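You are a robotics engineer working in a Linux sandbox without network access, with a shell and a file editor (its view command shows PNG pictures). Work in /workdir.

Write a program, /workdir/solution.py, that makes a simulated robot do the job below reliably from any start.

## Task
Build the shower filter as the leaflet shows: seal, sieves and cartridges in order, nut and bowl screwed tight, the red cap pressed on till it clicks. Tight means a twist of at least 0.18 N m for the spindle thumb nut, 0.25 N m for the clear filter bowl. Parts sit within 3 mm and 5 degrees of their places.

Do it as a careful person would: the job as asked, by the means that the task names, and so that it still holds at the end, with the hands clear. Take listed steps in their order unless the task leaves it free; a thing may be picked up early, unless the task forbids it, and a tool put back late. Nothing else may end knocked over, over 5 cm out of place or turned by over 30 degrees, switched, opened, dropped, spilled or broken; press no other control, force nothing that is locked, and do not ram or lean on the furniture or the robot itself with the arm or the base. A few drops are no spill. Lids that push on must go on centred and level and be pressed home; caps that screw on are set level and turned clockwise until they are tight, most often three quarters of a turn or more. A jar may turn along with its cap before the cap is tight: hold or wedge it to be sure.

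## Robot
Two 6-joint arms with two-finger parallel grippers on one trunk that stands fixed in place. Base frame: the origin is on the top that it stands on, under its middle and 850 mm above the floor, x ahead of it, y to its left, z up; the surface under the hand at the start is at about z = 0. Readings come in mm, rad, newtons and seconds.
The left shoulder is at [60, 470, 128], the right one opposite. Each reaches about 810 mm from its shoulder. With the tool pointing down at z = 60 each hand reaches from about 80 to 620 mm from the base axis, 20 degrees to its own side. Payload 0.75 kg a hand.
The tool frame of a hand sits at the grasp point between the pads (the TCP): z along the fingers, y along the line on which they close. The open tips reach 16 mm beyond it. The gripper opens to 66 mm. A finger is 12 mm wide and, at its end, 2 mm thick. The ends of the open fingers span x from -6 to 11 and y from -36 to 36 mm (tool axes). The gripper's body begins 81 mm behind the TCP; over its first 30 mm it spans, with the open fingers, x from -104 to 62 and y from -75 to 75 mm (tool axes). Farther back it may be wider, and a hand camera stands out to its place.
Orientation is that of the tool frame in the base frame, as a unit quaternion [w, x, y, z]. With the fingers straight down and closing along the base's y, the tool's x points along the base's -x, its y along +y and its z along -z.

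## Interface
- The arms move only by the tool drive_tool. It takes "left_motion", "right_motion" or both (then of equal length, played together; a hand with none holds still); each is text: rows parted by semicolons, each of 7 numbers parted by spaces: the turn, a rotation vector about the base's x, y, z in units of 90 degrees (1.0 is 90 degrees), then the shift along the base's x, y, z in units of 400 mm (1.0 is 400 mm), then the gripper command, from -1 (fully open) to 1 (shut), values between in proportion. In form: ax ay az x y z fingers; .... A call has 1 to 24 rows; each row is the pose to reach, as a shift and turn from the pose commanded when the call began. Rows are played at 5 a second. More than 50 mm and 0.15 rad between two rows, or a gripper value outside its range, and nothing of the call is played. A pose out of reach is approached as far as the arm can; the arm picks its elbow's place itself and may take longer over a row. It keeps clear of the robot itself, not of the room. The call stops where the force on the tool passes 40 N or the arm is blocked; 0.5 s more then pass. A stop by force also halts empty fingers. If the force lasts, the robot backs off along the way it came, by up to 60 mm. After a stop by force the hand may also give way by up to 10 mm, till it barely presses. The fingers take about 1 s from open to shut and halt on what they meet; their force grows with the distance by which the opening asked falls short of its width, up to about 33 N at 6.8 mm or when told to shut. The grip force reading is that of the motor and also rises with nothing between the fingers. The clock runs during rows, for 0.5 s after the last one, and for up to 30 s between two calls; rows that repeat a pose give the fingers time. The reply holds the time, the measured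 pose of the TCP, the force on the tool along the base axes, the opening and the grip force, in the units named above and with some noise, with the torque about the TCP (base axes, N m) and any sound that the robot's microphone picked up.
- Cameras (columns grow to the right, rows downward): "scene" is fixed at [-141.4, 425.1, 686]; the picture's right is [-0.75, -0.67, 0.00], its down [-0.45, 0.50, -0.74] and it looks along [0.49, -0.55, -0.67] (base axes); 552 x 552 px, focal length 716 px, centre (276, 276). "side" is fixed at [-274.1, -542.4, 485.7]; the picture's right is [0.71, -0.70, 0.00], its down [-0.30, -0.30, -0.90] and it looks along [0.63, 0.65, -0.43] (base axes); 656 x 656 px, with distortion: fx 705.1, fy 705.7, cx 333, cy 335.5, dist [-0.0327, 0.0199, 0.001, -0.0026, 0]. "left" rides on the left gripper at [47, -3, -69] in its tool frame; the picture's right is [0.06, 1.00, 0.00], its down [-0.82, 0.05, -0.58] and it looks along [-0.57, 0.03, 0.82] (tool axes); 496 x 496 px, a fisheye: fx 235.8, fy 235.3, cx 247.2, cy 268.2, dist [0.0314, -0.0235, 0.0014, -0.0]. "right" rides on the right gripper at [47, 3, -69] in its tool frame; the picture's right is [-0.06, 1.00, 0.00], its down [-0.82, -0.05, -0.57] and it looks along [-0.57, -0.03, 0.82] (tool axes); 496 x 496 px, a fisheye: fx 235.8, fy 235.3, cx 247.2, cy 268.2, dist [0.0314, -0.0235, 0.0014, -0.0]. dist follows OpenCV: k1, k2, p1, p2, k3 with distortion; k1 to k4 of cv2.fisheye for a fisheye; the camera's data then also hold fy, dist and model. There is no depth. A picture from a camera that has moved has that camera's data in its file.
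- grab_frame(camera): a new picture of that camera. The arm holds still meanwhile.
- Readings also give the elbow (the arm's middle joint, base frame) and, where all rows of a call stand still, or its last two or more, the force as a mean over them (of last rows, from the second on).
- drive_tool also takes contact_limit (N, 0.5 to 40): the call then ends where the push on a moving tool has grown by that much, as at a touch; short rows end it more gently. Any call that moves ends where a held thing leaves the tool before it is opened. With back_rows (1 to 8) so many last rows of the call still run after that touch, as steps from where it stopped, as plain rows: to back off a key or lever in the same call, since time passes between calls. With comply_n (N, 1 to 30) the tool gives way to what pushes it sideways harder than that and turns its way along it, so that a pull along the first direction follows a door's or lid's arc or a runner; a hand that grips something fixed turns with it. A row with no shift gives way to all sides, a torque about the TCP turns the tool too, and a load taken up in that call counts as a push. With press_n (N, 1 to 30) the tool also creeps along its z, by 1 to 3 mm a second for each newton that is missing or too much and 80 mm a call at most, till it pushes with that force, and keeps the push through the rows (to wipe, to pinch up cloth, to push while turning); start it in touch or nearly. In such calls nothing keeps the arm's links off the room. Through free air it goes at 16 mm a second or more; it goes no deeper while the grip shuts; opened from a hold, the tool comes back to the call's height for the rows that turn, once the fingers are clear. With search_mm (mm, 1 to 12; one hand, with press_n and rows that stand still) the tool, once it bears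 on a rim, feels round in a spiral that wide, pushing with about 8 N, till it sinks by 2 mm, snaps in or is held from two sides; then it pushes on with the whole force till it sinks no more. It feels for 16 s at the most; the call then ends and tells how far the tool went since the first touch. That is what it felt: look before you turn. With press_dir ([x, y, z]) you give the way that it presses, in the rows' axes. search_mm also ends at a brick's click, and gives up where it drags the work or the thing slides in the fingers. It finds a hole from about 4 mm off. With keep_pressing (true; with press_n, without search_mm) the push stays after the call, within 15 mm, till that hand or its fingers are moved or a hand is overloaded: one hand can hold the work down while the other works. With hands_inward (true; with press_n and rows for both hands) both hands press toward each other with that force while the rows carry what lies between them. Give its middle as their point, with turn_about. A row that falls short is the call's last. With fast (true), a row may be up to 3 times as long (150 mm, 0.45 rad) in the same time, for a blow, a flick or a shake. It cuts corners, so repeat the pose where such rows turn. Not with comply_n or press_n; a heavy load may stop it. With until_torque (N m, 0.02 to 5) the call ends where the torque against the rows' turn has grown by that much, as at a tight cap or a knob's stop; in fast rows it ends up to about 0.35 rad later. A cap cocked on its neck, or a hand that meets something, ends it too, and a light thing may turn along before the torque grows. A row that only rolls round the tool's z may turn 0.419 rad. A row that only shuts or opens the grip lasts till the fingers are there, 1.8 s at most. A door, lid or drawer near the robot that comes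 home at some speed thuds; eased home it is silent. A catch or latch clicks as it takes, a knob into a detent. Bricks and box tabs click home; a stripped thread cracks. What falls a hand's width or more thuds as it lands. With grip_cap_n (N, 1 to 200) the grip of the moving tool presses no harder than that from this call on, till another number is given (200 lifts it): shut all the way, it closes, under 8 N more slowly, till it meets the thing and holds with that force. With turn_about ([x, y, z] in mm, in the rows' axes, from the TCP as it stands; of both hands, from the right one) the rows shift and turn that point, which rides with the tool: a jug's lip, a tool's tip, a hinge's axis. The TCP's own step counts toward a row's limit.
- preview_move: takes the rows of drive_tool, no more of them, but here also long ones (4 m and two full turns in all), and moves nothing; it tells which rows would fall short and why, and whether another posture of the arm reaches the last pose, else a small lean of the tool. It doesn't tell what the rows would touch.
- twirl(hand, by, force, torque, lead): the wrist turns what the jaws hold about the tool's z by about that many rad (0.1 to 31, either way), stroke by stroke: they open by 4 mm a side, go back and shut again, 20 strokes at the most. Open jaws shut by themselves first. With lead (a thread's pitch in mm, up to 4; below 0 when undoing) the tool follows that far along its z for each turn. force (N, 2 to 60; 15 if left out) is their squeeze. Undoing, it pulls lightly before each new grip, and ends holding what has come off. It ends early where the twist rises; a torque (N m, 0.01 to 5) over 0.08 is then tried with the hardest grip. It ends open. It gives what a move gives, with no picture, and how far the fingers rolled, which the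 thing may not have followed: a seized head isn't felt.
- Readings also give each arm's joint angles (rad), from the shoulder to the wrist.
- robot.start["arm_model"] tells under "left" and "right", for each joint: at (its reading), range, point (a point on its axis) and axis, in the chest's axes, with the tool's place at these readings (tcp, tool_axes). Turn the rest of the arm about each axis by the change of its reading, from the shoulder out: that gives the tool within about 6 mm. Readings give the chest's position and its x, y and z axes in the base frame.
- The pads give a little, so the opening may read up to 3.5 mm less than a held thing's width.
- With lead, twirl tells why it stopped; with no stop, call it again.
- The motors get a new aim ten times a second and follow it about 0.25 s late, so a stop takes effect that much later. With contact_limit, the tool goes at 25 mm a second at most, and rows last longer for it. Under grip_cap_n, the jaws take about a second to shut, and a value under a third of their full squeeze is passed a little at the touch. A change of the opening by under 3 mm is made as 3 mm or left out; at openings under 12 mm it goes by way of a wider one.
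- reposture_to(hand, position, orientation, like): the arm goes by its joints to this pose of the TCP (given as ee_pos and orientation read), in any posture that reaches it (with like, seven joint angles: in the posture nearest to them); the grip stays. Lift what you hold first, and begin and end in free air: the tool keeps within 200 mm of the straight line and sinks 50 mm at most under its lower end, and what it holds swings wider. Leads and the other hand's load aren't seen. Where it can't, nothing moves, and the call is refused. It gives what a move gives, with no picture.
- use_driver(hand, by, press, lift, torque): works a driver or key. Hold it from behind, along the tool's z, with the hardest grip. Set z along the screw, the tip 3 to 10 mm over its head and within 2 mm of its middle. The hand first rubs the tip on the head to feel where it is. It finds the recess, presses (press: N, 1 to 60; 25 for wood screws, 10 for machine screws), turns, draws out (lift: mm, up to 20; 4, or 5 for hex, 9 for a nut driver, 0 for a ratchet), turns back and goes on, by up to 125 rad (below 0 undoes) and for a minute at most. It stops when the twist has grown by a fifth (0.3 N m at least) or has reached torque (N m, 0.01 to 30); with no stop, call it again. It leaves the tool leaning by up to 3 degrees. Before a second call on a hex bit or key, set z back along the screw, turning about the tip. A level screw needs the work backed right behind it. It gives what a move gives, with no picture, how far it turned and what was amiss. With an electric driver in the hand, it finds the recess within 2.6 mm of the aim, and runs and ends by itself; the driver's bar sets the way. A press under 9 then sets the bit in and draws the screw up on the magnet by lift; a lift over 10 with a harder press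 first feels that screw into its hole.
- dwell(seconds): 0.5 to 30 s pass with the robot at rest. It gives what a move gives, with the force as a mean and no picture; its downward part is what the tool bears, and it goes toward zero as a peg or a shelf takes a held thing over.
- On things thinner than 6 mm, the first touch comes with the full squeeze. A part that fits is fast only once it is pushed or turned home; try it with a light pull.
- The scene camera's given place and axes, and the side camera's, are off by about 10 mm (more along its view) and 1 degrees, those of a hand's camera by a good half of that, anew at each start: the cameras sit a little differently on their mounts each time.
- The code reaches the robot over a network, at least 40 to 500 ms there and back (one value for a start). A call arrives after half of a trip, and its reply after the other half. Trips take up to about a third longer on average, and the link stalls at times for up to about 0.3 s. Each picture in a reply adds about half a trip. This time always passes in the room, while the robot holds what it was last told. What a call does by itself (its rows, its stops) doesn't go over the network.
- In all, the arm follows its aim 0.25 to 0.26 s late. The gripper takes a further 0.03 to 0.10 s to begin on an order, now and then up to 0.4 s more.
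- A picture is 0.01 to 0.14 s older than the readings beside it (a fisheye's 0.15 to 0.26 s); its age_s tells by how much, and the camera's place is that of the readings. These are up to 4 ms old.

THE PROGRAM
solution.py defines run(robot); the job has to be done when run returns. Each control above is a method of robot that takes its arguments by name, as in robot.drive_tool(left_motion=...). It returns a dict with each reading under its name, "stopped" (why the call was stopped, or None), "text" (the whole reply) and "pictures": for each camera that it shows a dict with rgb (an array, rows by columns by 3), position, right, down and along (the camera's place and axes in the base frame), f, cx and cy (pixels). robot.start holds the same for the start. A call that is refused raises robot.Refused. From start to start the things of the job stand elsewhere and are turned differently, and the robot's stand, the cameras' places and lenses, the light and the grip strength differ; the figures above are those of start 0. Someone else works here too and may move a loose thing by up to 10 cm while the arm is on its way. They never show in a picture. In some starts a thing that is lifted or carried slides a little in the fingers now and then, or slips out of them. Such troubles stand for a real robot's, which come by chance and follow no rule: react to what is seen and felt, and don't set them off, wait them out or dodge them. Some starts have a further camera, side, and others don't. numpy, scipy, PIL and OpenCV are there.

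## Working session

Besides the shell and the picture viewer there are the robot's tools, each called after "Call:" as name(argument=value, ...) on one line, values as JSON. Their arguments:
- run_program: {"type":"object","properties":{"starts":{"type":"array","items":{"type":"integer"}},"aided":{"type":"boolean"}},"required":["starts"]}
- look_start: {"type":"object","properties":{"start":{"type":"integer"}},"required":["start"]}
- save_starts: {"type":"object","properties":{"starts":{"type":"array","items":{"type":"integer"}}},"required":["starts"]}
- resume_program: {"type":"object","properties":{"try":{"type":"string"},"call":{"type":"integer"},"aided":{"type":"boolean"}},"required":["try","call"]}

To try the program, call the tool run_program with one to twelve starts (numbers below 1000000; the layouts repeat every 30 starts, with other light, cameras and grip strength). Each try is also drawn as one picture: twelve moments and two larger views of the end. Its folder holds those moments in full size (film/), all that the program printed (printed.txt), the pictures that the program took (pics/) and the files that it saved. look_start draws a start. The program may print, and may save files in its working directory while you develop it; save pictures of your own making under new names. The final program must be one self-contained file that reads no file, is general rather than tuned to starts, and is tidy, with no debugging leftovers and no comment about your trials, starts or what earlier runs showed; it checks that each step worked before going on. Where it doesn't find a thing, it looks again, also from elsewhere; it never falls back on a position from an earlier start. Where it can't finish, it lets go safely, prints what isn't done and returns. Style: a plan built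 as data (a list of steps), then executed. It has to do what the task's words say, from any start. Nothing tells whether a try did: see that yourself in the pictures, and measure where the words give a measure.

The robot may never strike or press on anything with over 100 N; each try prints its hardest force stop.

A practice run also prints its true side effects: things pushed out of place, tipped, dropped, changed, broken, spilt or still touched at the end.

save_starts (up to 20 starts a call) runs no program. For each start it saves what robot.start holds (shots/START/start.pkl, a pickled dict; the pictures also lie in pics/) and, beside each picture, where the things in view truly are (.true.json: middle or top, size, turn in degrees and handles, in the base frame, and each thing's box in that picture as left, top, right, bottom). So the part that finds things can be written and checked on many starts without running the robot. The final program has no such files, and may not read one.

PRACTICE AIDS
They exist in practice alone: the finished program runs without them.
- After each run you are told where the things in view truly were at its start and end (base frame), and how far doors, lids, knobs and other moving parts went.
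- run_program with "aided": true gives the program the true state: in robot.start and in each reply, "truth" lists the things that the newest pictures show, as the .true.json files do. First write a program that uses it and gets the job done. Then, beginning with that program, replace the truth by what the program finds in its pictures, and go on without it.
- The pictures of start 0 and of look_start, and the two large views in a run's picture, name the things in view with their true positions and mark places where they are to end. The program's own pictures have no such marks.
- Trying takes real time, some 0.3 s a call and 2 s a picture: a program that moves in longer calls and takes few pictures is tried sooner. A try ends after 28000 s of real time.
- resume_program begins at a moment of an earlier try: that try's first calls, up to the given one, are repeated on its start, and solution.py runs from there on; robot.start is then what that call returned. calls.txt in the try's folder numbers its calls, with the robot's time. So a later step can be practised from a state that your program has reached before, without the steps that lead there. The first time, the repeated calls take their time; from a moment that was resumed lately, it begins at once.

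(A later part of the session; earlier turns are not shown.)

```bash
cd /workdir; wc -l src/*.py; cat src/g_job.py
```

```text
  131 src/a_geom.py
  258 src/b_view.py
  199 src/c_arm.py
  140 src/d_shape.py
  213 src/e_scene.py
  294 src/f_cell.py
  326 src/g_job.py
 1561 total


# ---------------------------------------------------------------- the job

@dataclass
class Thread:
    """A way to screw a part down: the TCP's height, and the twist (N m) to end with."""

    height: float
    opening: float
    light_grip: float
    stroke: float
    strokes: int
    twist: float


@dataclass
class Step:
    """What to do with which part and how, the check, and the height of the part's foot after it."""

    text: str
    action: object
    check: object
    part: Part = None
    height: float = 0.0
    way: object = None


class Job(Cell):
    """The steps of building the filter, and their checks."""

    ATTEMPTS = 6

    def __init__(self, robot):
        super().__init__(robot)
        self.tight = set()

    def carry_out(self, step):
        """Do a step until its check holds; returns whether it did."""
        for attempt in range(self.ATTEMPTS):
            say('STEP', step.text, attempt)  # dbg
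            try:
                if attempt:
                    self.recover()
                    if step.check(self, step):
                        return True
                step.action(self, step)
                if step.check(self, step):
                    return True
                raise Mishap("the check shows that it has not worked")
            except (Mishap, self.robot.Refused) as trouble:
                print(f"{step.text}: {trouble}")
                say('MISHAP', trouble)  # dbg
        return False

    def stand_clear(self):
        """Leave nothing in the hands, and take them away from the work."""
        for attempt in range(3):
            try:
                if attempt or self.hold or min(arm.opening for arm in self.arms) < 60:
                    self.recover()
                for arm in self.arms:
                    self.park(arm)
                return
            except (Mishap, self.robot.Refused) as trouble:
                print(f"stand clear: {trouble}")

    def survey(self, _):
        self.calibrate()

    def knows_head(self, _):
        return HEAD in self.scene.places

    def choose_swing(self, hold, z):
        """How far round the head a hand has to go, to have room for taking its part down to this height."""
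        arm, scene, points, swings = hold.arm, self.scene, hand_points(hold.grip.opening), []
        for swing in np.arange(-0.9, 0.91, 0.15):
            p, R = hold.pose(at_height(scene.head, z), attitude(self.facing(arm) + swing, hold.grip.lean))
            room = scene.clearance(p + points @ R.T, HEAD, hold.part)
            swings.append((min(room, 20) - 8 * abs(swing), swing, p, R))
        for _, swing, p, R in sorted(swings, key=lambda item: -item[0]):
            if arm.easy_path((p + UP * (scene.tallest + 14 - z), R), (p, R)):
                return swing
        raise Mishap(f"the {arm.name} hand cannot reach the head")

    def carry_over(self, hold, z):
        """Carry a part that is bound for this height over the head, with the other hand watching."""
        arm, scene = hold.arm, self.scene
        for _ in range(3):
            swing = self.choose_swing(hold, z)
            say('  swing', swing)  # dbg
            self.watch(self.other(arm), 110 if hold.grip.lean else 145, 0.6 * swing)
            R = attitude(self.facing(arm) + swing, hold.grip.lean)
            p, R = hold.pose(at_height(scene.head, scene.tallest + 14), R)
            self.travel(arm, p, R, hang=max(p[2] - scene.tallest - 14, 20))
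            views = self.look_both(arm)
            hold.measure(views)
            if self.follow_head(views, hold.cover()):
                return R
        raise Mishap("the head does not show clearly")

    def line_up(self, hold, R, z, tolerance, bias=0.0):
        """Bring a held part's foot to this height on the head's axis; returns the tool pose for that."""
        arm = hold.arm
        for _ in range(4):
            arm.settle(*hold.pose(at_height(self.scene.head, z) + bias, R))
            views = self.look_both(arm)
            hold.measure(views)
            if not self.track_head(views, hold.cover()):
                raise Mishap("the head is no longer where it stood")
            miss = hold.place() - at_height(self.scene.head, z) - bias
            say('  off', miss, 'tilt', arm.pose()[1] @ hold.axis * 57.3)  # dbg
            if norm(miss[:2]) < tolerance and norm(arm.pose()[1] @ hold.axis - UP) < 0.04:
                break
        p, R = arm.pose()
        return p - miss, R

    def enter(self, hold, R, top, depths):
        """Line a part up over a pin whose top is this high, and ease it on to these depths.

        Returns the tool pose that would have the part's foot at height zero.
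        """
        arm = hold.arm
        for attempt in range(10):
            bias = flat(2.4 * attempt) * (0, 0, 1, 1, 1, 1.8, 1.8, 1.8, 1.8, 1.8)[attempt]
            p, Rn = self.line_up(hold, R, top + 4, 0.8, bias)
            for depth in depths:
                arm.go((p - UP * (4 + depth), Rn), step=2, free=False)
                short = arm.pose()[0][2] - (p[2] - 4 - depth)
                state(arm, 'depth %g' % depth, p - UP * (4 + depth))  # dbg
                if arm.push() > 5.5 and short > 1:
                    break
            else:
                return p - UP * (top + 4), Rn
            arm.go((p + UP * 4, Rn), step=3, free=False)
        raise Mishap(f"the {hold.part.name} does not go on")

    def lower(self, hold, p, R, z):
        """Take a part down around the spindle to this height, from the pose for height zero.

        A load bends the wrist forward, so a part that is held back a little frees itself where it rubs.
        """
        arm, start = hold.arm, hold.place()[2]
        back = -1.4 * at_height(R[:, 2], 0)
        asides = [back] + [back * 1.5 + flat(2.4 * k) * 0.3 * k for k in range(6)]
        for height in np.linspace(start, z, int((start - z) / 18) + 2)[1:]:
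            arm.go((p + asides[0] + UP * height, R), step=4, free=False)
            state(arm, 'z %.0f' % height, p + UP * height)  # dbg
            while arm.push() > 5.5 and hold.place()[2] > height + 3.5:
                asides.pop(0)
                if not asides:
                    raise Mishap(f"the {hold.part.name} does not go down")
                arm.go((p + asides[0] + UP * (hold.place()[2] + 6), R), step=3, free=False)
                arm.go((p + asides[0] + UP * height, R), step=3, free=False)
                state(arm, 'again z %.0f' % height, p + UP * height)  # dbg

    def put_on_pin(self, step):
        """Thread a part onto the spindle or the bowl's nipple, and leave it at its height."""
        top = SPINDLE_TOP if BOWL not in self.scene.fitted else self.scene.tallest
        hold = self.pick(step.part, step.way)
        self.right.heard = self.left.heard = ""
        p, R = self.enter(hold, self.carry_over(hold, step.height), top, (1, 4, 7))
        if step.height < top - 12:
            self.lower(hold, p, R, step.height + 7)
            self.lower(hold, p, R, step.height + 1.5)
        self.let_go(hold.arm, step.way.opening)

    def put_on_boss(self, step):
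        """Take a wide part down over the spindle, and let it go centred on the head's threaded boss."""
        hold = self.pick(step.part, step.way)
        R = self.carry_over(hold, BOSS_TOP)
        p, Rn = self.line_up(hold, R, SPINDLE_TOP + 7, 2.0)
        self.lower(hold, p - UP * (SPINDLE_TOP + 7), Rn, BOSS_TOP + 16)
        p, R = self.line_up(hold, R, BOSS_TOP + 7, 0.8)
        for drop in (4, 7):
            hold.arm.go((p - UP * drop, R), step=2, free=False)
            state(hold.arm, 'drop %g' % drop, p - UP * drop)  # dbg
        self.let_go(hold.arm, step.way.opening)

    def sits(self, step):
        """Whether the part shows on the head at its height, at a first look or from farther round."""
        scene = self.scene
        if not any(self.shows_seated(step.part, step.height, swing) for swing in (0.0, 0.25)):
            return False
        scene.fitted[step.part] = step.height
        scene.places.pop(step.part, None)
        return True

    def shows_seated(self, part, height, swing):
        """Whether both cameras show a part on the head: centred, level and at this height."""
        scene, known = self.scene, self.scene.fitted
        scene.fitted = {**known, part: height}
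        try:
            views = self.inspect(swing)
        finally:
            scene.fitted = known
        seat = at_height(scene.head, height)
        shape = part.shape + scene.assembly(but=part).cover().raised(-height)
        foot, axis, share = match(views, shape, seat, UP, lattice((1.6, 1.6, 9), 0.8), [1, 1, 3, 0.03, 0.03, 0.03])
        colour = max(part.looks_right(view, foot) for view in views)
        say('  sits', part.name, foot - seat, axis * 57.3, round(share, 2), round(colour, 2))  # dbg
        truth(self.robot, 'head', part.name.split()[-1] if 'cartr' not in part.name else part.name[:5])  # dbg
        placed = norm((foot - seat)[:2]) < 2.5 and abs(foot[2] - height - 0.8) < 2.8 and norm(axis - UP) < 0.08
        return placed and share + 0.15 * colour > 0.6

    def hold_head(self):
        """Clamp the head by a port with the left hand, so that it cannot turn along."""
        arm, scene = self.left, self.scene
        scene.find_ports(self.inspect())
        R, out = attitude(scene.ports, 0.9), -flat(scene.ports)
        p = scene.head + UP * 25 + out * 49
        arm.spread(40)
        arm.relax()
        arm.duck(p + UP * 45 + out * 20, attitude(scene.ports, 1.05))
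        arm.settle(p + UP * 12, R, 0.7)
        arm.go((p, R), step=3, free=False)
        arm.set_fingers(0, 200)
        state(arm, 'holding, ports %.0f' % np.degrees(scene.ports), p)  # dbg
        if not 18 < arm.opening < 28:
            raise Mishap("the left hand has not got the head's port")

    def screw_tight(self, step):
        """Run a part down its thread with a light grip, then tighten it with a firm one."""
        arm, scene, thread = self.right, self.scene, step.way
        self.hold_head()
        R = attitude(scene.ports + np.pi, 0, -thread.stroke / 2)
        arm.spread(thread.opening)
        self.travel(arm, at_height(scene.head, scene.tallest + 35), R)
        if not self.track_head([arm.look()]):
            raise Mishap("the head is no longer where it stood")
        p, idle, snug = at_height(scene.head, thread.height), [0.05], False
        arm.go((p + UP * 25, R), (p + UP * 10, R), step=8)
        for _ in range(thread.strokes):
            if norm((arm.pose()[0] - p) * vec(1, 1, 0.7)) > 1.4:
                arm.settle(p, R)
            start = arm.q[5]
            arm.set_fingers(0, 200 if snug else thread.light_grip)
            if abs(arm.opening - 2 * step.part.radius + 3) > 4:
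                raise Mishap(f"the fingers have not got the {step.part.name}")
            if snug and self.wrench(arm, thread.twist + np.median(idle)):
                self.tight.add(step.part)
                break
            snug = not snug and not arm.roll(thread.stroke, until_torque=0.11)
            state(arm, 'rolled %.2f' % (arm.q[5] - start), p)  # dbg
            idle.append(np.clip(arm.twist(), 0.02, 0.12))
            arm.set_fingers(thread.opening)
            arm.roll(start - arm.q[5])
        self.let_go(arm, thread.opening)
        self.let_go(self.left, 44)

    def wrench(self, arm, twist):
        """Turn on by small steps; returns whether the twist came up to this."""
        twists = [0.0] * 3
        for _ in range(45):
            arm.roll(0.02)
            twists.append(arm.twist())
            if np.mean(twists[-3:]) > twist:
                break
        say('  twists', twist, np.round(twists[3:], 2).tolist(), arm.heard)  # dbg
        return np.mean(twists[-3:]) > twist

    def is_tight(self, step):
        return step.part in self.tight and self.sits(step)

    def press_home(self, step):
        """Press on the cap with the shut fingertips, harder and harder, until it clicks."""
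        arm, scene = self.right, self.scene
        if self.heard_click():
            return
        self.watch(self.left, 145)
        R = attitude(arm.radial(scene.head))
        p = at_height(scene.head, scene.tallest) - R @ vec(4, 0, 16.3)
        self.travel(arm, p + UP * 25, R)
        if not self.track_head(self.look_both(arm)):
            raise Mishap("the head is no longer where it stood")
        p = at_height(scene.head, scene.tallest) - R @ vec(4, 0, 16.3)
        arm.set_fingers(0, 200)
        arm.settle(p + UP * 5, R)
        for depth in range(0, 40, 2):
            arm.go((p - UP * depth, R), step=2, free=False)
            state(arm, 'press %d' % depth, p)  # dbg
            if self.heard_click() or arm.push() > 36:
                break
        arm.go((p + UP * 5, R), (p + UP * 30, R), step=5, free=False)

    def heard_click(self):
        return any(sound in arm.heard for arm in self.arms for sound in ("snap", "click"))

    def has_clicked(self, step):
        return self.heard_click() and self.sits(step)


BY_WALL = Grip(lean=0.8, opening=16, force=8, offset=(2, 25, -1), widths=(1.5, 8))
BY_RIM = Grip(lean=0.6, opening=48, force=12, offset=(1, 0, -1.5), widths=(29, 38))
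BY_KNURL = Grip(lean=0.6, opening=40, force=12, offset=(1, 0, -3), widths=(21, 29))
BY_BODY = Grip(lean=0.0, opening=66, force=15, offset=(8.7, 0, -85), widths=(46, 55))
BY_SKIRT = Grip(lean=0.6, opening=34, force=15, offset=(1, 0, -6), widths=(13, 20))
NUT_THREAD = Thread(height=148, opening=42, light_grip=12, stroke=2.4, strokes=24, twist=0.28)
BOWL_THREAD = Thread(height=143, opening=66, light_grip=7, stroke=1.6, strokes=18, twist=0.38)

PLAN = [
    Step("survey the table", Job.survey, Job.knows_head),
    Step("lay the seal on the head", Job.put_on_boss, Job.sits, SEAL, 30, BY_WALL),
    Step("stack the lower sieve", Job.put_on_pin, Job.sits, LOWER_SIEVE, 44, BY_RIM),
    Step("stack the white cartridge", Job.put_on_pin, Job.sits, WHITE, 52, BY_RIM),
    Step("stack the black cartridge", Job.put_on_pin, Job.sits, BLACK, 74, BY_RIM),
    Step("stack the orange cartridge", Job.put_on_pin, Job.sits, ORANGE, 96, BY_RIM),
    Step("stack the upper sieve", Job.put_on_pin, Job.sits, UPPER_SIEVE, 118, BY_RIM),
    Step("set the nut on the spindle", Job.put_on_pin, Job.sits, NUT, 133.5, BY_KNURL),
    Step("screw the nut tight", Job.screw_tight, Job.is_tight, NUT, 126, NUT_THREAD),
    Step("set the bowl on the head", Job.put_on_boss, Job.sits, BOWL, 42.5, BY_BODY),
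    Step("screw the bowl tight", Job.screw_tight, Job.is_tight, BOWL, 35, BOWL_THREAD),
    Step("set the red cap on the bowl", Job.put_on_pin, Job.sits, CAP, 157, BY_SKIRT),
    Step("press the red cap till it clicks", Job.press_home, Job.has_clicked, CAP, 156),
]


def run(robot):
    robot = Rec(robot)  # dbg
    job, undone = Job(robot), list(PLAN)
    while undone and job.carry_out(undone[0]):
        undone.pop(0)
        checkpoint(job, robot, 'cal' if len(undone) == len(PLAN) - 1 else 's%d' % (len(PLAN) - len(undone)))  # dbg
    job.stand_clear()
    print("Not done: " + "; ".join(step.text for step in undone) if undone else "The filter is built.")
    robot.dump()  # dbg
```

```bash
cd /workdir; cat src/a_geom.py src/b_view.py src/c_arm.py
```

```text
"""Builds the shower filter: seal, sieves and cartridges, thumb nut, bowl, vent cap.

Lengths are in mm and angles in rad unless a name says otherwise.
"""
from dataclasses import dataclass, replace

import cv2
import numpy as np
from scipy.spatial.transform import Rotation

UP = np.array([0.0, 0.0, 1.0])
HANDS = ("left", "right")


class Mishap(Exception):
    """Something went amiss that another attempt may put right."""


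# ---------------------------------------------------------------- geometry

def vec(*values):
    return np.array(values, float)


def norm(v):
    return np.linalg.norm(v, axis=-1)


def unit(v):
    return v / (norm(v)[..., None] + 1e-12)


def turn(rotvec):
    return cv2.Rodrigues(np.asarray(rotvec, float))[0]


def turn_between(R0, R1):
    return Rotation.from_matrix(R1 @ R0.T).as_rotvec()


def wrap(angle):
    return (angle + np.pi) % (2 * np.pi) - np.pi


def flat(angle):
    """Level unit vectors with these headings."""
    return np.stack([np.cos(angle), np.sin(angle), 0 * angle], -1)


def at_height(place, z):
    return vec(place[0], place[1], z)


def attitude(heading, lean=0.0, roll=0.0):
    """Tool axes: fingers down, leaned toward the heading, rolled about themselves."""
    down = np.diag([-1.0, 1.0, -1.0])
    return turn(UP * heading) @ turn([0, -lean, 0]) @ down @ turn(UP * roll)


class Chain:
    """Kinematics of one arm in the base frame."""

    USED = [0, 1, 3, 4, 5, 6]

    def __init__(self, start, hand):
        model = start["arm_model"][hand]
        origin, axes = np.array(start["chest position"]), np.array(start["chest axes"])
        self.zero = np.array(model["at"])[self.USED]
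        self.limits = np.array(model["range"])[self.USED]
        self.points = origin + np.array(model["point"])[self.USED] @ axes
        self.axes = unit(np.array(model["axis"])[self.USED] @ axes)
        self.tcp = origin + np.array(model["tcp"]) @ axes
        self.tool = Rotation.from_matrix((np.array(model["tool_axes"]) @ axes).T).as_matrix()

    def frames(self, q):
        """Tool place and axes, and each joint's axis and a point on it."""
        R, shift, axes, points = np.eye(3), np.zeros(3), [], []
        for axis, point, angle in zip(self.axes, self.points, q - self.zero):
            axes.append(R @ axis)
            points.append(R @ point + shift)
            R = R @ turn(axis * angle)
            shift = points[-1] - R @ point
        return R @ self.tcp + shift, R @ self.tool, np.array(axes), np.array(points)

    def pose(self, q):
        return self.frames(q)[:2]

    def jacobian(self, q):
        p, _, axes, points = self.frames(q)
        return np.vstack([np.cross(axes, p - points).T, axes.T])

    def solve(self, p, R, q):
        """Joint angles near q for this pose, or None where it is out of reach."""
        q, scale = np.array(q, float), vec(1, 1, 1, 200, 200, 200)
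        for _ in range(40):
            p0, R0 = self.pose(q)
            miss = np.r_[p - p0, turn_between(R0, R)] * scale
            if norm(miss) < 0.01:
                inside = (q > self.limits[:, 0] + 0.06) & (q < self.limits[:, 1] - 0.06)
                return q if inside.all() and 0.42 < q[2] < 2.88 else None
            J = self.jacobian(q) * scale[:, None]
            step = np.linalg.solve(J.T @ J + np.eye(6), J.T @ miss)
            q += step * min(1.0, 0.4 / np.abs(step).max())
        return None


class RealChain(Chain):
    """The arm as it really is at given readings, with the errors that calibration finds."""

    SPREAD = vec(0.015, 0.01, 0.01, 0.05, 0.05, 0.05,      # joint zeros
                 *[0.007] * 6,                             # joint gains
                 3, 3, 3, 0.008, 0.008,                    # shift and tilt of the foot
                 1, 1, 1, 0.005, 0.005, 0.005)             # shift and twist of the camera mount

    def __init__(self, start, hand):
        super().__init__(start, hand)
        self.errors = np.zeros(len(self.SPREAD))

    def frames(self, q):
        zeros, gains, shift, tilt, _ = np.split(self.errors, [6, 12, 15, 17])
        p, R, axes, points = super().frames(q + zeros + gains * (q - self.zero))
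        B = turn([*tilt, 0])
        shift = shift + points[0] - B @ points[0]
        return B @ p + shift, B @ R, axes @ B.T, points @ B.T + shift

    def error_slopes(self, q):
        """How each error shifts the camera's mount and turns it about the TCP."""
        p, R, _, points = self.frames(q)
        J, level, none = self.jacobian(q), np.eye(3)[:2], np.zeros((3, 3))
        tilt = np.vstack([np.cross(level, p - points[0]).T, level.T])
        return np.hstack([J, J * (q - self.zero), np.eye(6)[:, :3], tilt, np.block([[R, none], [none, R]])])


# ---------------------------------------------------------------- pictures

class View:
    """A hand camera's picture, with the joint readings and the best known camera pose."""

    def __init__(self, picture, arm, q):
        self.arm, self.q, self.opening = arm, q, arm.opening
        self.raw = picture["rgb"]
        self.rgb = cv2.GaussianBlur(self.raw.astype(np.float32), (0, 0), 0.7)
        self.focal = vec(picture["f"], picture.get("fy", picture["f"]))
        self.centre = vec(picture["cx"], picture["cy"])
        self.dist = np.array(picture["dist"], float)[:4]
        self.slack, self.fingers, self.facing = np.zeros(6), None, None
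        self.update()

    def update(self):
        """Work out the true poses of tool and camera from the arm's calibration."""
        tcp, R = self.arm.real.pose(self.q)
        self.tcp, self.tool = tcp + self.slack[:3], turn(self.slack[3:]) @ R
        shift, twist = np.split(self.arm.real.errors[-6:], 2)
        mount = self.tool @ turn(twist)
        self.eye, self.axes = self.tcp + mount @ (self.arm.eye + shift), mount @ self.arm.eye_axes

    def bend(self, angle):
        return angle * np.polyval(np.r_[self.dist[::-1], 1.0], angle * angle)

    def pixels(self, points):
        d = (points - self.eye) @ self.axes
        r = np.hypot(d[..., 0], d[..., 1]) + 1e-9
        angle = np.minimum(np.arctan2(r, d[..., 2]), 1.5)
        return d[..., :2] * (self.bend(angle) / r)[..., None] * self.focal + self.centre

    def rays(self, uv):
        """Directions in the camera's own axes."""
        d = (uv - self.centre) / self.focal
        angles = np.linspace(0, 1.5, 600)
        angle = np.interp(norm(d), self.bend(angles), angles)[..., None]
        return np.concatenate([unit(d) * np.sin(angle), np.cos(angle)], -1)

    def sample(self, uv, image=None):
        xy = uv.reshape(-1, uv.shape[-2], 2).astype(np.float32)
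        image = self.rgb if image is None else image
        out = cv2.remap(image, xy[..., 0], xy[..., 1], cv2.INTER_LINEAR)
        return out.reshape(uv.shape[:-1] + image.shape[2:])

    def in_field(self, uv):
        inside = ((uv > 4) & (uv < np.array(self.raw.shape[1::-1]) - 5)).all(-1)
        return inside & (norm((uv - self.centre) / self.focal) < 1.08)

    def shows(self, uv):
        """Whether these pixels lie in the picture, clear of the fingers in front of them."""
        if self.fingers is None:
            outlines = [self.finger(sign) for sign in (1, -1)]
            if self.facing:
                outlines.append(self.facing.finger(np.sign((self.eye - self.facing.tcp) @ self.facing.tool[:, 1])))
            self.fingers = np.zeros(self.raw.shape[:2], np.float32)
            for outline in outlines:
                cv2.fillPoly(self.fingers, [np.round(self.pixels(outline)).astype(np.int32)], 1.0)
            self.fingers = cv2.dilate(self.fingers, np.ones((5, 5)))
        return self.in_field(uv) & (self.sample(uv, self.fingers) < 0.5)

    def sees(self, points):
        """Whether these points show; the fingers cannot hide what lies between them."""
        uv, between = self.pixels(points), np.abs((points - self.tcp) @ self.tool[:, 1]) < self.opening / 2 + 2
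        return self.shows(uv) | (self.in_field(uv) & between & (self.facing is None))

    def finger(self, sign):
        """Points around one finger of the camera's hand."""
        corners = (np.vstack([FINGER, FINGER_BACK]) + vec(0, self.opening / 2, 0)) * vec(1, sign, 1)
        return self.tcp + np.vstack(np.linspace(corners, np.roll(corners, -1, 0), 8, axis=1)) @ self.tool.T

    def across(self, points, tangents):
        """Pixels of contour points and their normals, on the tangents' right side."""
        uv = self.pixels(points)
        t = unit(self.pixels(points + 0.05 * tangents) - uv)
        return uv, np.stack([-t[..., 1], t[..., 0]], -1)

    def edges(self, points, tangents, reach, rate):
        """Find a contour's edges within reach pixels; rate(left, right) scores colour pairs."""
        uv, normal = self.across(points, tangents)
        steps = np.arange(-reach - 1.0, reach + 1.01, 0.5)
        colours = self.sample(uv[:, None] + steps[:, None] * normal[:, None])
        score = rate(colours[:, :-4], colours[:, 4:])
        rows, best = np.arange(len(uv)), np.clip(score.argmax(1), 1, score.shape[1] - 2)
        a, b, c = (score[rows, best + k] for k in (-1, 0, 1))
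        shift = steps[best + 2] + 0.25 * (a - c) / np.minimum(a - 2 * b + c, -1e-6)
        shift = np.where((b >= a) & (b >= c), shift, 0.0)
        uv = uv + normal * shift[:, None]
        along = np.stack([normal[:, 1], -normal[:, 0]], -1)
        planes = unit(np.cross(self.rays(uv), self.rays(uv + along)))
        sides = self.sample(uv[:, None] + vec(-2.5, 2.5)[:, None] * normal[:, None])
        return planes, np.where((b >= a) & (b >= c) & self.in_field(uv), b, 0.0), sides

    def misses(self, points, planes):
        """Pixels by which points miss their edges, and the slopes of that per mm."""
        d = points - self.eye
        slopes = planes @ self.axes.T * (self.focal[0] / norm(d))[:, None]
        miss = (slopes * d).sum(1)
        return miss, slopes - d * (miss / norm(d) ** 2)[:, None]


def warmth(rgb):
    return rgb[..., 0] - rgb[..., 1]


def cauchy(miss, scale):
    return 1.0 / (1.0 + (miss / scale) ** 2)


# ---------------------------------------------------------------- calibration

FINGER = vec([16.6, 18.5, -23.2], [8.75, 0.5, 16.7], [-0.9, 0.0, 15.7], [-19.6, 5.45, -32.2])
FINGER_BACK = vec([-30, 10, -65], [0, 60, -65], [22, 40, -55])
TRAY_HALF, TRAY_RIM, TRAY_FLOOR = vec(95, 80), 12.0, 4.0


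def finger_outline(opening):
    """Points and tangents of both fingers' outlines in tool axes, the finger on their left."""
    corners = FINGER + vec(0, opening / 2, 0)
    shares = (np.linspace(0, 0.93, 12), np.linspace(0.2, 0.8, 5), np.linspace(0.06, 1, 14))
    spans = np.diff(corners, axis=0)
    points = np.vstack([c + s[:, None] * d for c, d, s in zip(corners, spans, shares)])
    tangents = np.vstack([np.tile(unit(d), (len(s), 1)) for d, s in zip(spans, shares)])
    mirror = vec(1, -1, 1)
    return np.vstack([points, points * mirror]), np.vstack([tangents, -tangents * mirror])


def find_mount(view):
    """Find from the fingers' outlines how the camera really sits on its hand."""
    arm = view.arm
    points, tangents = (a @ view.tool.T for a in finger_outline(view.opening))
    points += view.tcp
    shifts = np.mgrid[-18:19:2, -14:15:2, -21:22:3].reshape(3, -1).T.astype(float)
    normal = view.across(points, tangents)[1]
    uv = view.pixels(points - (shifts @ view.tool.T)[:, None])
    grey = view.rgb.mean(2) + 5
    contrast = view.sample(uv + 3 * normal, grey) / np.maximum(view.sample(uv - 3 * normal, grey), 1)
    change = np.r_[shifts[np.clip(contrast - 1, -0.2, 1).sum(1).argmax()], 0, 0, 0]
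    eye, axes, prior = arm.eye, arm.eye_axes, np.diag(vec(5, 5, 5, 0.008, 0.008, 0.008) ** -2.0)
    for reach in (6, 4, 3, 2, 2, 0):
        arm.eye, arm.eye_axes = eye + change[:3], turn(change[3:]) @ axes
        view.update()
        if reach:
            planes, score, _ = view.edges(points, tangents, reach, lambda a, b: (b - a).mean(-1))
            miss, slopes = view.misses(points, planes)
            miss += 0.2
            weight = (score > 12) * cauchy(miss, reach / 5) / 0.4 ** 2
            J = -np.hstack([slopes @ view.tool, np.cross(points - view.eye, slopes) @ view.tool])
            change -= np.linalg.solve(J.T * weight @ J + prior, J.T @ (weight * miss) + prior @ change)
    return np.mean((score > 12) & (np.abs(miss) < 0.7))


def tray_outline(tray, eye):
    """Points and tangents of a tray's outline as seen from eye, the tray on their left."""
    points, tangents = [], []
    for k in range(4):
        out = flat(tray[2] + k * np.pi / 2)
        along, reach = np.cross(UP, out), TRAY_HALF[1 - k % 2] - 12
        side = at_height(tray, 0) + out * TRAY_HALF[k % 2]
        z = 4.5 if (eye - side) @ out > 0 else TRAY_RIM - 0.3
        spots = np.arange(-reach, reach + 0.1, 5.0)[:, None]
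        points.append(side + UP * z + along * spots)
        tangents.append(np.tile(along, (len(spots), 1)))
    return np.vstack(points), np.vstack(tangents)


def find_tray(view, side):
    """Place and heading of the teal tray on this side (+1 left, -1 right), or None."""
    cell, corner = 4.0, vec(-50, -600)
    grid = np.stack(np.meshgrid(np.arange(170), np.arange(300), indexing="ij"), -1) * cell + corner
    uv = view.pixels(np.dstack([grid, np.full(grid.shape[:2], 8.0)]))
    rgb = view.sample(uv)
    teal = np.clip(-warmth(rgb) / (rgb.sum(-1) + 30) * 25, -1, 1) * view.in_field(uv)
    patch = np.stack(np.meshgrid(*[np.arange(-36, 37) * cell] * 2, indexing="ij"), -1)
    best = (0.0, None)
    for heading in np.radians(np.arange(0, 180, 5)):
        local = np.abs(patch @ turn(UP * heading)[:2, :2])
        beyond = (local - TRAY_HALF).max(-1)
        mask = 1.0 * ((beyond < 0) & (beyond > -30)) - 1.0 * ((beyond >= 0) & (beyond < 20))
        score = cv2.filter2D(teal.astype(np.float32), -1, mask / np.abs(mask).sum())
        score[grid[..., 1] * side < 0] = 0
        index = np.unravel_index(score.argmax(), score.shape)
        if score[index] > best[0]:
            best = (score[index], np.r_[grid[index], heading])
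    return best[1] if best[0] > 0.4 else None


def tray_edges(view, tray, reach):
    """The tray's edges in a picture: points in the tray's own axes, and edge planes."""
    points, tangents = tray_outline(tray, view.eye)
    planes, score, sides = view.edges(points, tangents, reach, lambda a, b: warmth(b) - warmth(a))
    good = (score > 10) & (warmth(sides[:, 0]) < -4) & (warmth(sides[:, 1]) > 8)
    return (points[good] - at_height(tray, 0)) @ turn(UP * tray[2]), planes[good]


class Survey:
    """Calibrates both arms against the trays' edges."""

    SLACK = np.diag(np.repeat([0.6, 0.002], 3) ** -2.0)

    def __init__(self, arms, trays):
        self.arms, self.trays, self.views = list(arms), np.array(trays), []

    def tray_terms(self, view):
        """Misses of a picture's tray edges, and their slopes by its pose and the trays' poses."""
        misses, rows = [], []
        for k, (tray, (local, planes)) in enumerate(zip(self.trays, view.tray_edges)):
            arms = local @ turn(UP * tray[2]).T
            miss, slopes = view.misses(arms + at_height(tray, 0), planes)
            by_tray = np.zeros((len(miss), 6))
            by_tray[:, 3 * k:3 * k + 3] = np.c_[slopes[:, :2], np.cross(arms, slopes)[:, 2]]
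            by_turn = np.cross(arms + at_height(tray, 0) - view.tcp, slopes)
            misses.append(miss)
            rows.append(np.c_[-slopes, -by_turn, by_tray])
        return np.concatenate(misses), np.vstack(rows)

    def adjust(self):
        """One Gauss-Newton step for the arms' errors, the trays and each picture's own slack."""
        size = len(RealChain.SPREAD)
        H = np.diag(np.r_[RealChain.SPREAD, RealChain.SPREAD, [100, 100, 1] * 2] ** -2.0)
        b = H @ np.r_[self.arms[0].real.errors, self.arms[1].real.errors, np.zeros(6)]
        own_terms = []
        for view in self.views:
            miss, rows = self.tray_terms(view)
            weight = cauchy(miss, max(view.reach / 6, 0.4)) / max(view.reach / 4, 0.5) ** 2
            own, shared = rows[:, :6], np.zeros((len(miss), len(b)))
            first = size * self.arms.index(view.arm)
            shared[:, first:first + size] = own @ view.arm.real.error_slopes(view.q)
            shared[:, -6:] = rows[:, 6:]
            inverse = np.linalg.inv(own.T * weight @ own + self.SLACK)
            link, pull = shared.T * weight @ own, own.T @ (weight * miss) + self.SLACK @ view.slack
            H += shared.T * weight @ shared - link @ inverse @ link.T
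            b += shared.T @ (weight * miss) - link @ inverse @ pull
            own_terms.append((inverse, link, pull))
        step = -np.linalg.solve(H, b)
        for arm, change in zip(self.arms, np.split(step[:-6], 2)):
            arm.real.errors += change
        self.trays += step[-6:].reshape(2, 3)
        for view, (inverse, link, pull) in zip(self.views, own_terms):
            view.slack = view.slack - inverse @ (pull + link.T @ step)
            view.update()

    def add(self, views, reaches=(6, 3, 2)):
        """Take these pictures in, looking for their edges within ever fewer pixels."""
        self.views += views
        for reach in reaches:
            for view in views:
                view.reach = reach
                view.tray_edges = [tray_edges(view, tray, reach) for tray in self.trays]
            for _ in range(3 if reach > 6 else 1):
                self.adjust()
        self.adjust()

    def agreement(self, view):
        """How many of a picture's tray edges lie where the calibration puts them."""
        return int((np.abs(self.tray_terms(view)[0]) < 0.6).sum())


# ---------------------------------------------------------------- arms

class Arm:
    """One arm: its calibration, and moves that make up for the joints' friction.

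    Poses handed in and out are true poses of the tool, not the motors' readings.
    """

    EASING = (1, 1, 0.85, 0.7, 0.55, 0.4, 0.3, 0.2, 0.13, 0.07, 0.03, 0)

    def __init__(self, robot, name):
        self.robot, self.name = robot, name
        self.chain, self.real = Chain(robot.start, name), RealChain(robot.start, name)
        self.side = 1 if name == "left" else -1
        self.band = vec(2.5, 17, 5, 3, 3, 1.5) / 1000
        self.sag = vec(0, 19, 3, 0, 3, 0) / 1000
        self.fingers, self.heard, self.way_back = -1.0, "", []
        self.read(robot.start)
        self.aim = self.q - self.sag
        picture = robot.start["pictures"][name]
        self.eye = (picture["position"] - self.chain.tcp) @ self.chain.tool
        self.eye_axes = self.given_axes = self.chain.tool.T @ camera_axes(picture)

    def read(self, reply):
        self.reply = reply
        self.heard += f" {reply['heard']}" if reply.get("heard") else ""
        self.opening = reply[self.name + "_gripper_width"]
        q = np.array(reply[self.name + "_joint angles"])[Chain.USED]
        J = self.chain.jacobian(q)[:3]
        miss = reply[self.name + "_ee_pos"] - self.chain.pose(q)[0]
        self.q = q + J.T @ np.linalg.solve(J @ J.T + 4000 * np.eye(3), miss)

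    def pose(self):
        return self.real.pose(self.q)

    def view(self, picture):
        R = camera_axes(picture) @ self.given_axes.T
        q = self.chain.solve(np.array(self.reply[self.name + "_ee_pos"]), R, self.q)
        return View(picture, self, self.q if q is None else q)

    def look(self):
        self.read(self.robot.dwell(seconds=0.5))
        return self.view(self.robot.grab_frame(camera=self.name)["pictures"][self.name])

    def path(self, poses, step=25.0, start=None):
        """Joint readings along straight lines through these poses, or None if out of reach."""
        q = self.q if start is None else start
        p0, R0 = self.real.pose(q)
        path = []
        for p, R in poses:
            rotvec = turn_between(R0, R)
            count = int(max(1, np.ceil(max(norm(p - p0) / step, norm(rotvec) / 0.09))))
            for share in np.arange(1, count + 1) / count:
                q = self.real.solve(p0 + (p - p0) * share, turn(rotvec * share) @ R0, q)
                if q is None:
                    return None
                path.append(q)
            p0, R0 = p, R
        return path

    def easy_path(self, *poses):
        """The path through these poses if it keeps the wrist well bent, else None."""
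        path = self.path(poses)
        return path if path and min(q[4] for q in path) > 0.22 else None

    def keeps_clear(self, path):
        """Whether the arm can follow a path without meeting the robot itself."""
        poses = [self.chain.pose(path[k] - self.sag) for k in np.linspace(0, len(path) - 1, 12).astype(int)]
        return "fall short" not in self.robot.preview_move(**self.rows(self.chain.pose(self.aim), poses))["text"]

    def rows(self, start, poses):
        """A move from the start through these poses, as the robot takes it."""
        rows = [[*turn_between(start[1], R) / (np.pi / 2), *(p - start[0]) / 400, self.fingers] for p, R in poses]
        return {self.name + "_motion": "; ".join(" ".join(f"{value:.6f}" for value in row) for row in rows)}

    def play(self, aims, **options):
        """Send the motors through these joint aims."""
        poses = [self.chain.pose(self.aim)]
        for aim in aims:
            (p0, R0), (p, R) = poses[-1], self.chain.pose(aim)
            rotvec = turn_between(R0, R)
            count = int(max(1, np.ceil(max(norm(p - p0) / 45, norm(rotvec) / 0.14))))
            poses += [(p0 + (p - p0) * s, turn(rotvec * s) @ R0) for s in np.arange(1, count + 1) / count]
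        for first in range(0, len(poses) - 1, 22):
            self.read(self.robot.drive_tool(**self.rows(poses[first], poses[first + 1:first + 23]), **options))
            if self.reply["stopped"] or "out of reach" in self.reply["text"]:
                self.aim = self.q.copy()
                raise Mishap(self.reply["stopped"] or f"the {self.name} hand fell short")
        self.aim = aims[-1].copy()

    def jump(self, q):
        """Go by the joints to these readings. After that the motors' aim is known exactly."""
        aim = q - self.sag
        p, R = self.chain.pose(aim)
        x, y, z, w = Rotation.from_matrix(R).as_quat()
        self.read(self.robot.reposture_to(hand=self.name, position=p.tolist(), orientation=[w, x, y, z],
                                          like=np.insert(aim, 2, 0).tolist()))
        self.aim = aim

    def duck(self, p, R):
        """Go to a low pose by the joints, bending the wrist either way, and note the way back."""
        postures = [self.real.solve(p, R, np.r_[self.q[:3], swivel, bend, -swivel])
                    for swivel, bend in ((0, -0.3), (1.4, 0.5), (-1.4, 0.5))]
        postures = [q for q in postures if q is not None]
        if not postures:
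            raise Mishap(f"the {self.name} hand cannot reach {np.round(p)}")
        way_back = [min(postures, key=lambda q: abs(q[3]) - 0.3 * np.sign(q[4])), self.q]
        self.jump(way_back[0])
        self.way_back = way_back

    def rise(self):
        """Draw the hand out upward."""
        if self.way_back:
            self.follow(np.linspace(self.q, self.way_back[0], 8)[1:])
            self.jump(self.way_back[1])
            self.way_back = []
        else:
            p, R = self.pose()
            self.go((p + UP * 5, R), (p + UP * 45, R), step=8)

    def follow(self, path, free=True, **options):
        """Take the joints along a path, each aim set ahead by that joint's friction.

        A move through free air also teaches how the joints sag and rub.
        """
        rubbing, last, run, aims = np.zeros(6), self.q, np.zeros(6), []
        for q in path:
            way = np.where(np.abs(q - last) > 2e-4, np.sign(q - last), rubbing)
            run = np.where(way == rubbing, run, 0) + np.abs(q - last)
            rubbing, last = way, q
            aims.append(q - self.sag + rubbing * self.band)
        self.play(aims, **options)
        if free:
            if self.push() > 7 and self.pose()[0][2] > self.real.pose(last)[0][2] + 3:
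                raise Mishap(f"the {self.name} hand has met something")
            miss = np.clip(self.q - last, -0.015, 0.015) * (run > 0.01)
            self.sag += 0.3 * miss
            self.band = np.maximum(self.band - 0.1 * miss * rubbing, 0.001)

    def go(self, *poses, step=25.0, **options):
        path = self.path(poses, step)
        if path is None:
            raise Mishap(f"the {self.name} hand cannot reach {np.round(poses[-1][0])}")
        self.follow(path + path[-1:] * (step > 10), **options)

    def settle(self, p, R, tolerance=0.5):
        """Come to a pose precisely, from above and with every joint sliding as it arrives."""
        goal, above = self.real.solve(p, R, self.q), self.real.solve(p + UP * 8, R, self.q)
        if goal is None or above is None:
            raise Mishap(f"the {self.name} hand cannot reach {np.round(p)}")
        back = np.sign(above - goal) * np.maximum(np.abs(above - goal), 0.011)
        for attempt in range(10):
            self.follow([goal + back * share for share in self.EASING])
            miss = self.pose()[0] - p
            if norm(miss * vec(1, 1, 0.4)) < tolerance * (1 + attempt / 10):
                break

    def roll(self, by, **options):
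        """Roll the wrist alone, clockwise from behind; returns False if a rising twist ends it."""
        aim = self.aim
        try:
            self.play([np.r_[aim[:5], aim[5] + by]], **options)
        except Mishap as trouble:
            if "torque" not in str(trouble):
                raise
            self.aim = np.r_[aim[:5], self.q[5]]
            return False
        return True

    def relax(self):
        """Aim the motors at where the joints are, so that they do not creep on."""
        self.play([self.q - self.sag])

    def spread(self, opening):
        """Have the fingers go to this opening during the next move."""
        self.fingers = float(np.clip(1 - opening / 33, -1, 1))

    def set_fingers(self, opening, force=None):
        self.relax()
        self.spread(opening)
        self.play([self.aim] * 3, **({} if force is None else {"grip_cap_n": force}))

    def push(self):
        """The force with which the hand presses down."""
        return self.reply[self.name + "_contact_force"][2]

    def twist(self):
        """The torque with which the hand turns clockwise, seen from above."""
        return self.reply[self.name + "_moment"][2]

    def radial(self, place):
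        """The heading from the arm's foot to a place."""
        return np.arctan2(*(place - self.chain.points[0])[1::-1])


def camera_axes(picture):
    return Rotation.from_matrix(np.array([picture[k] for k in ("right", "down", "along")]).T).as_matrix()
```

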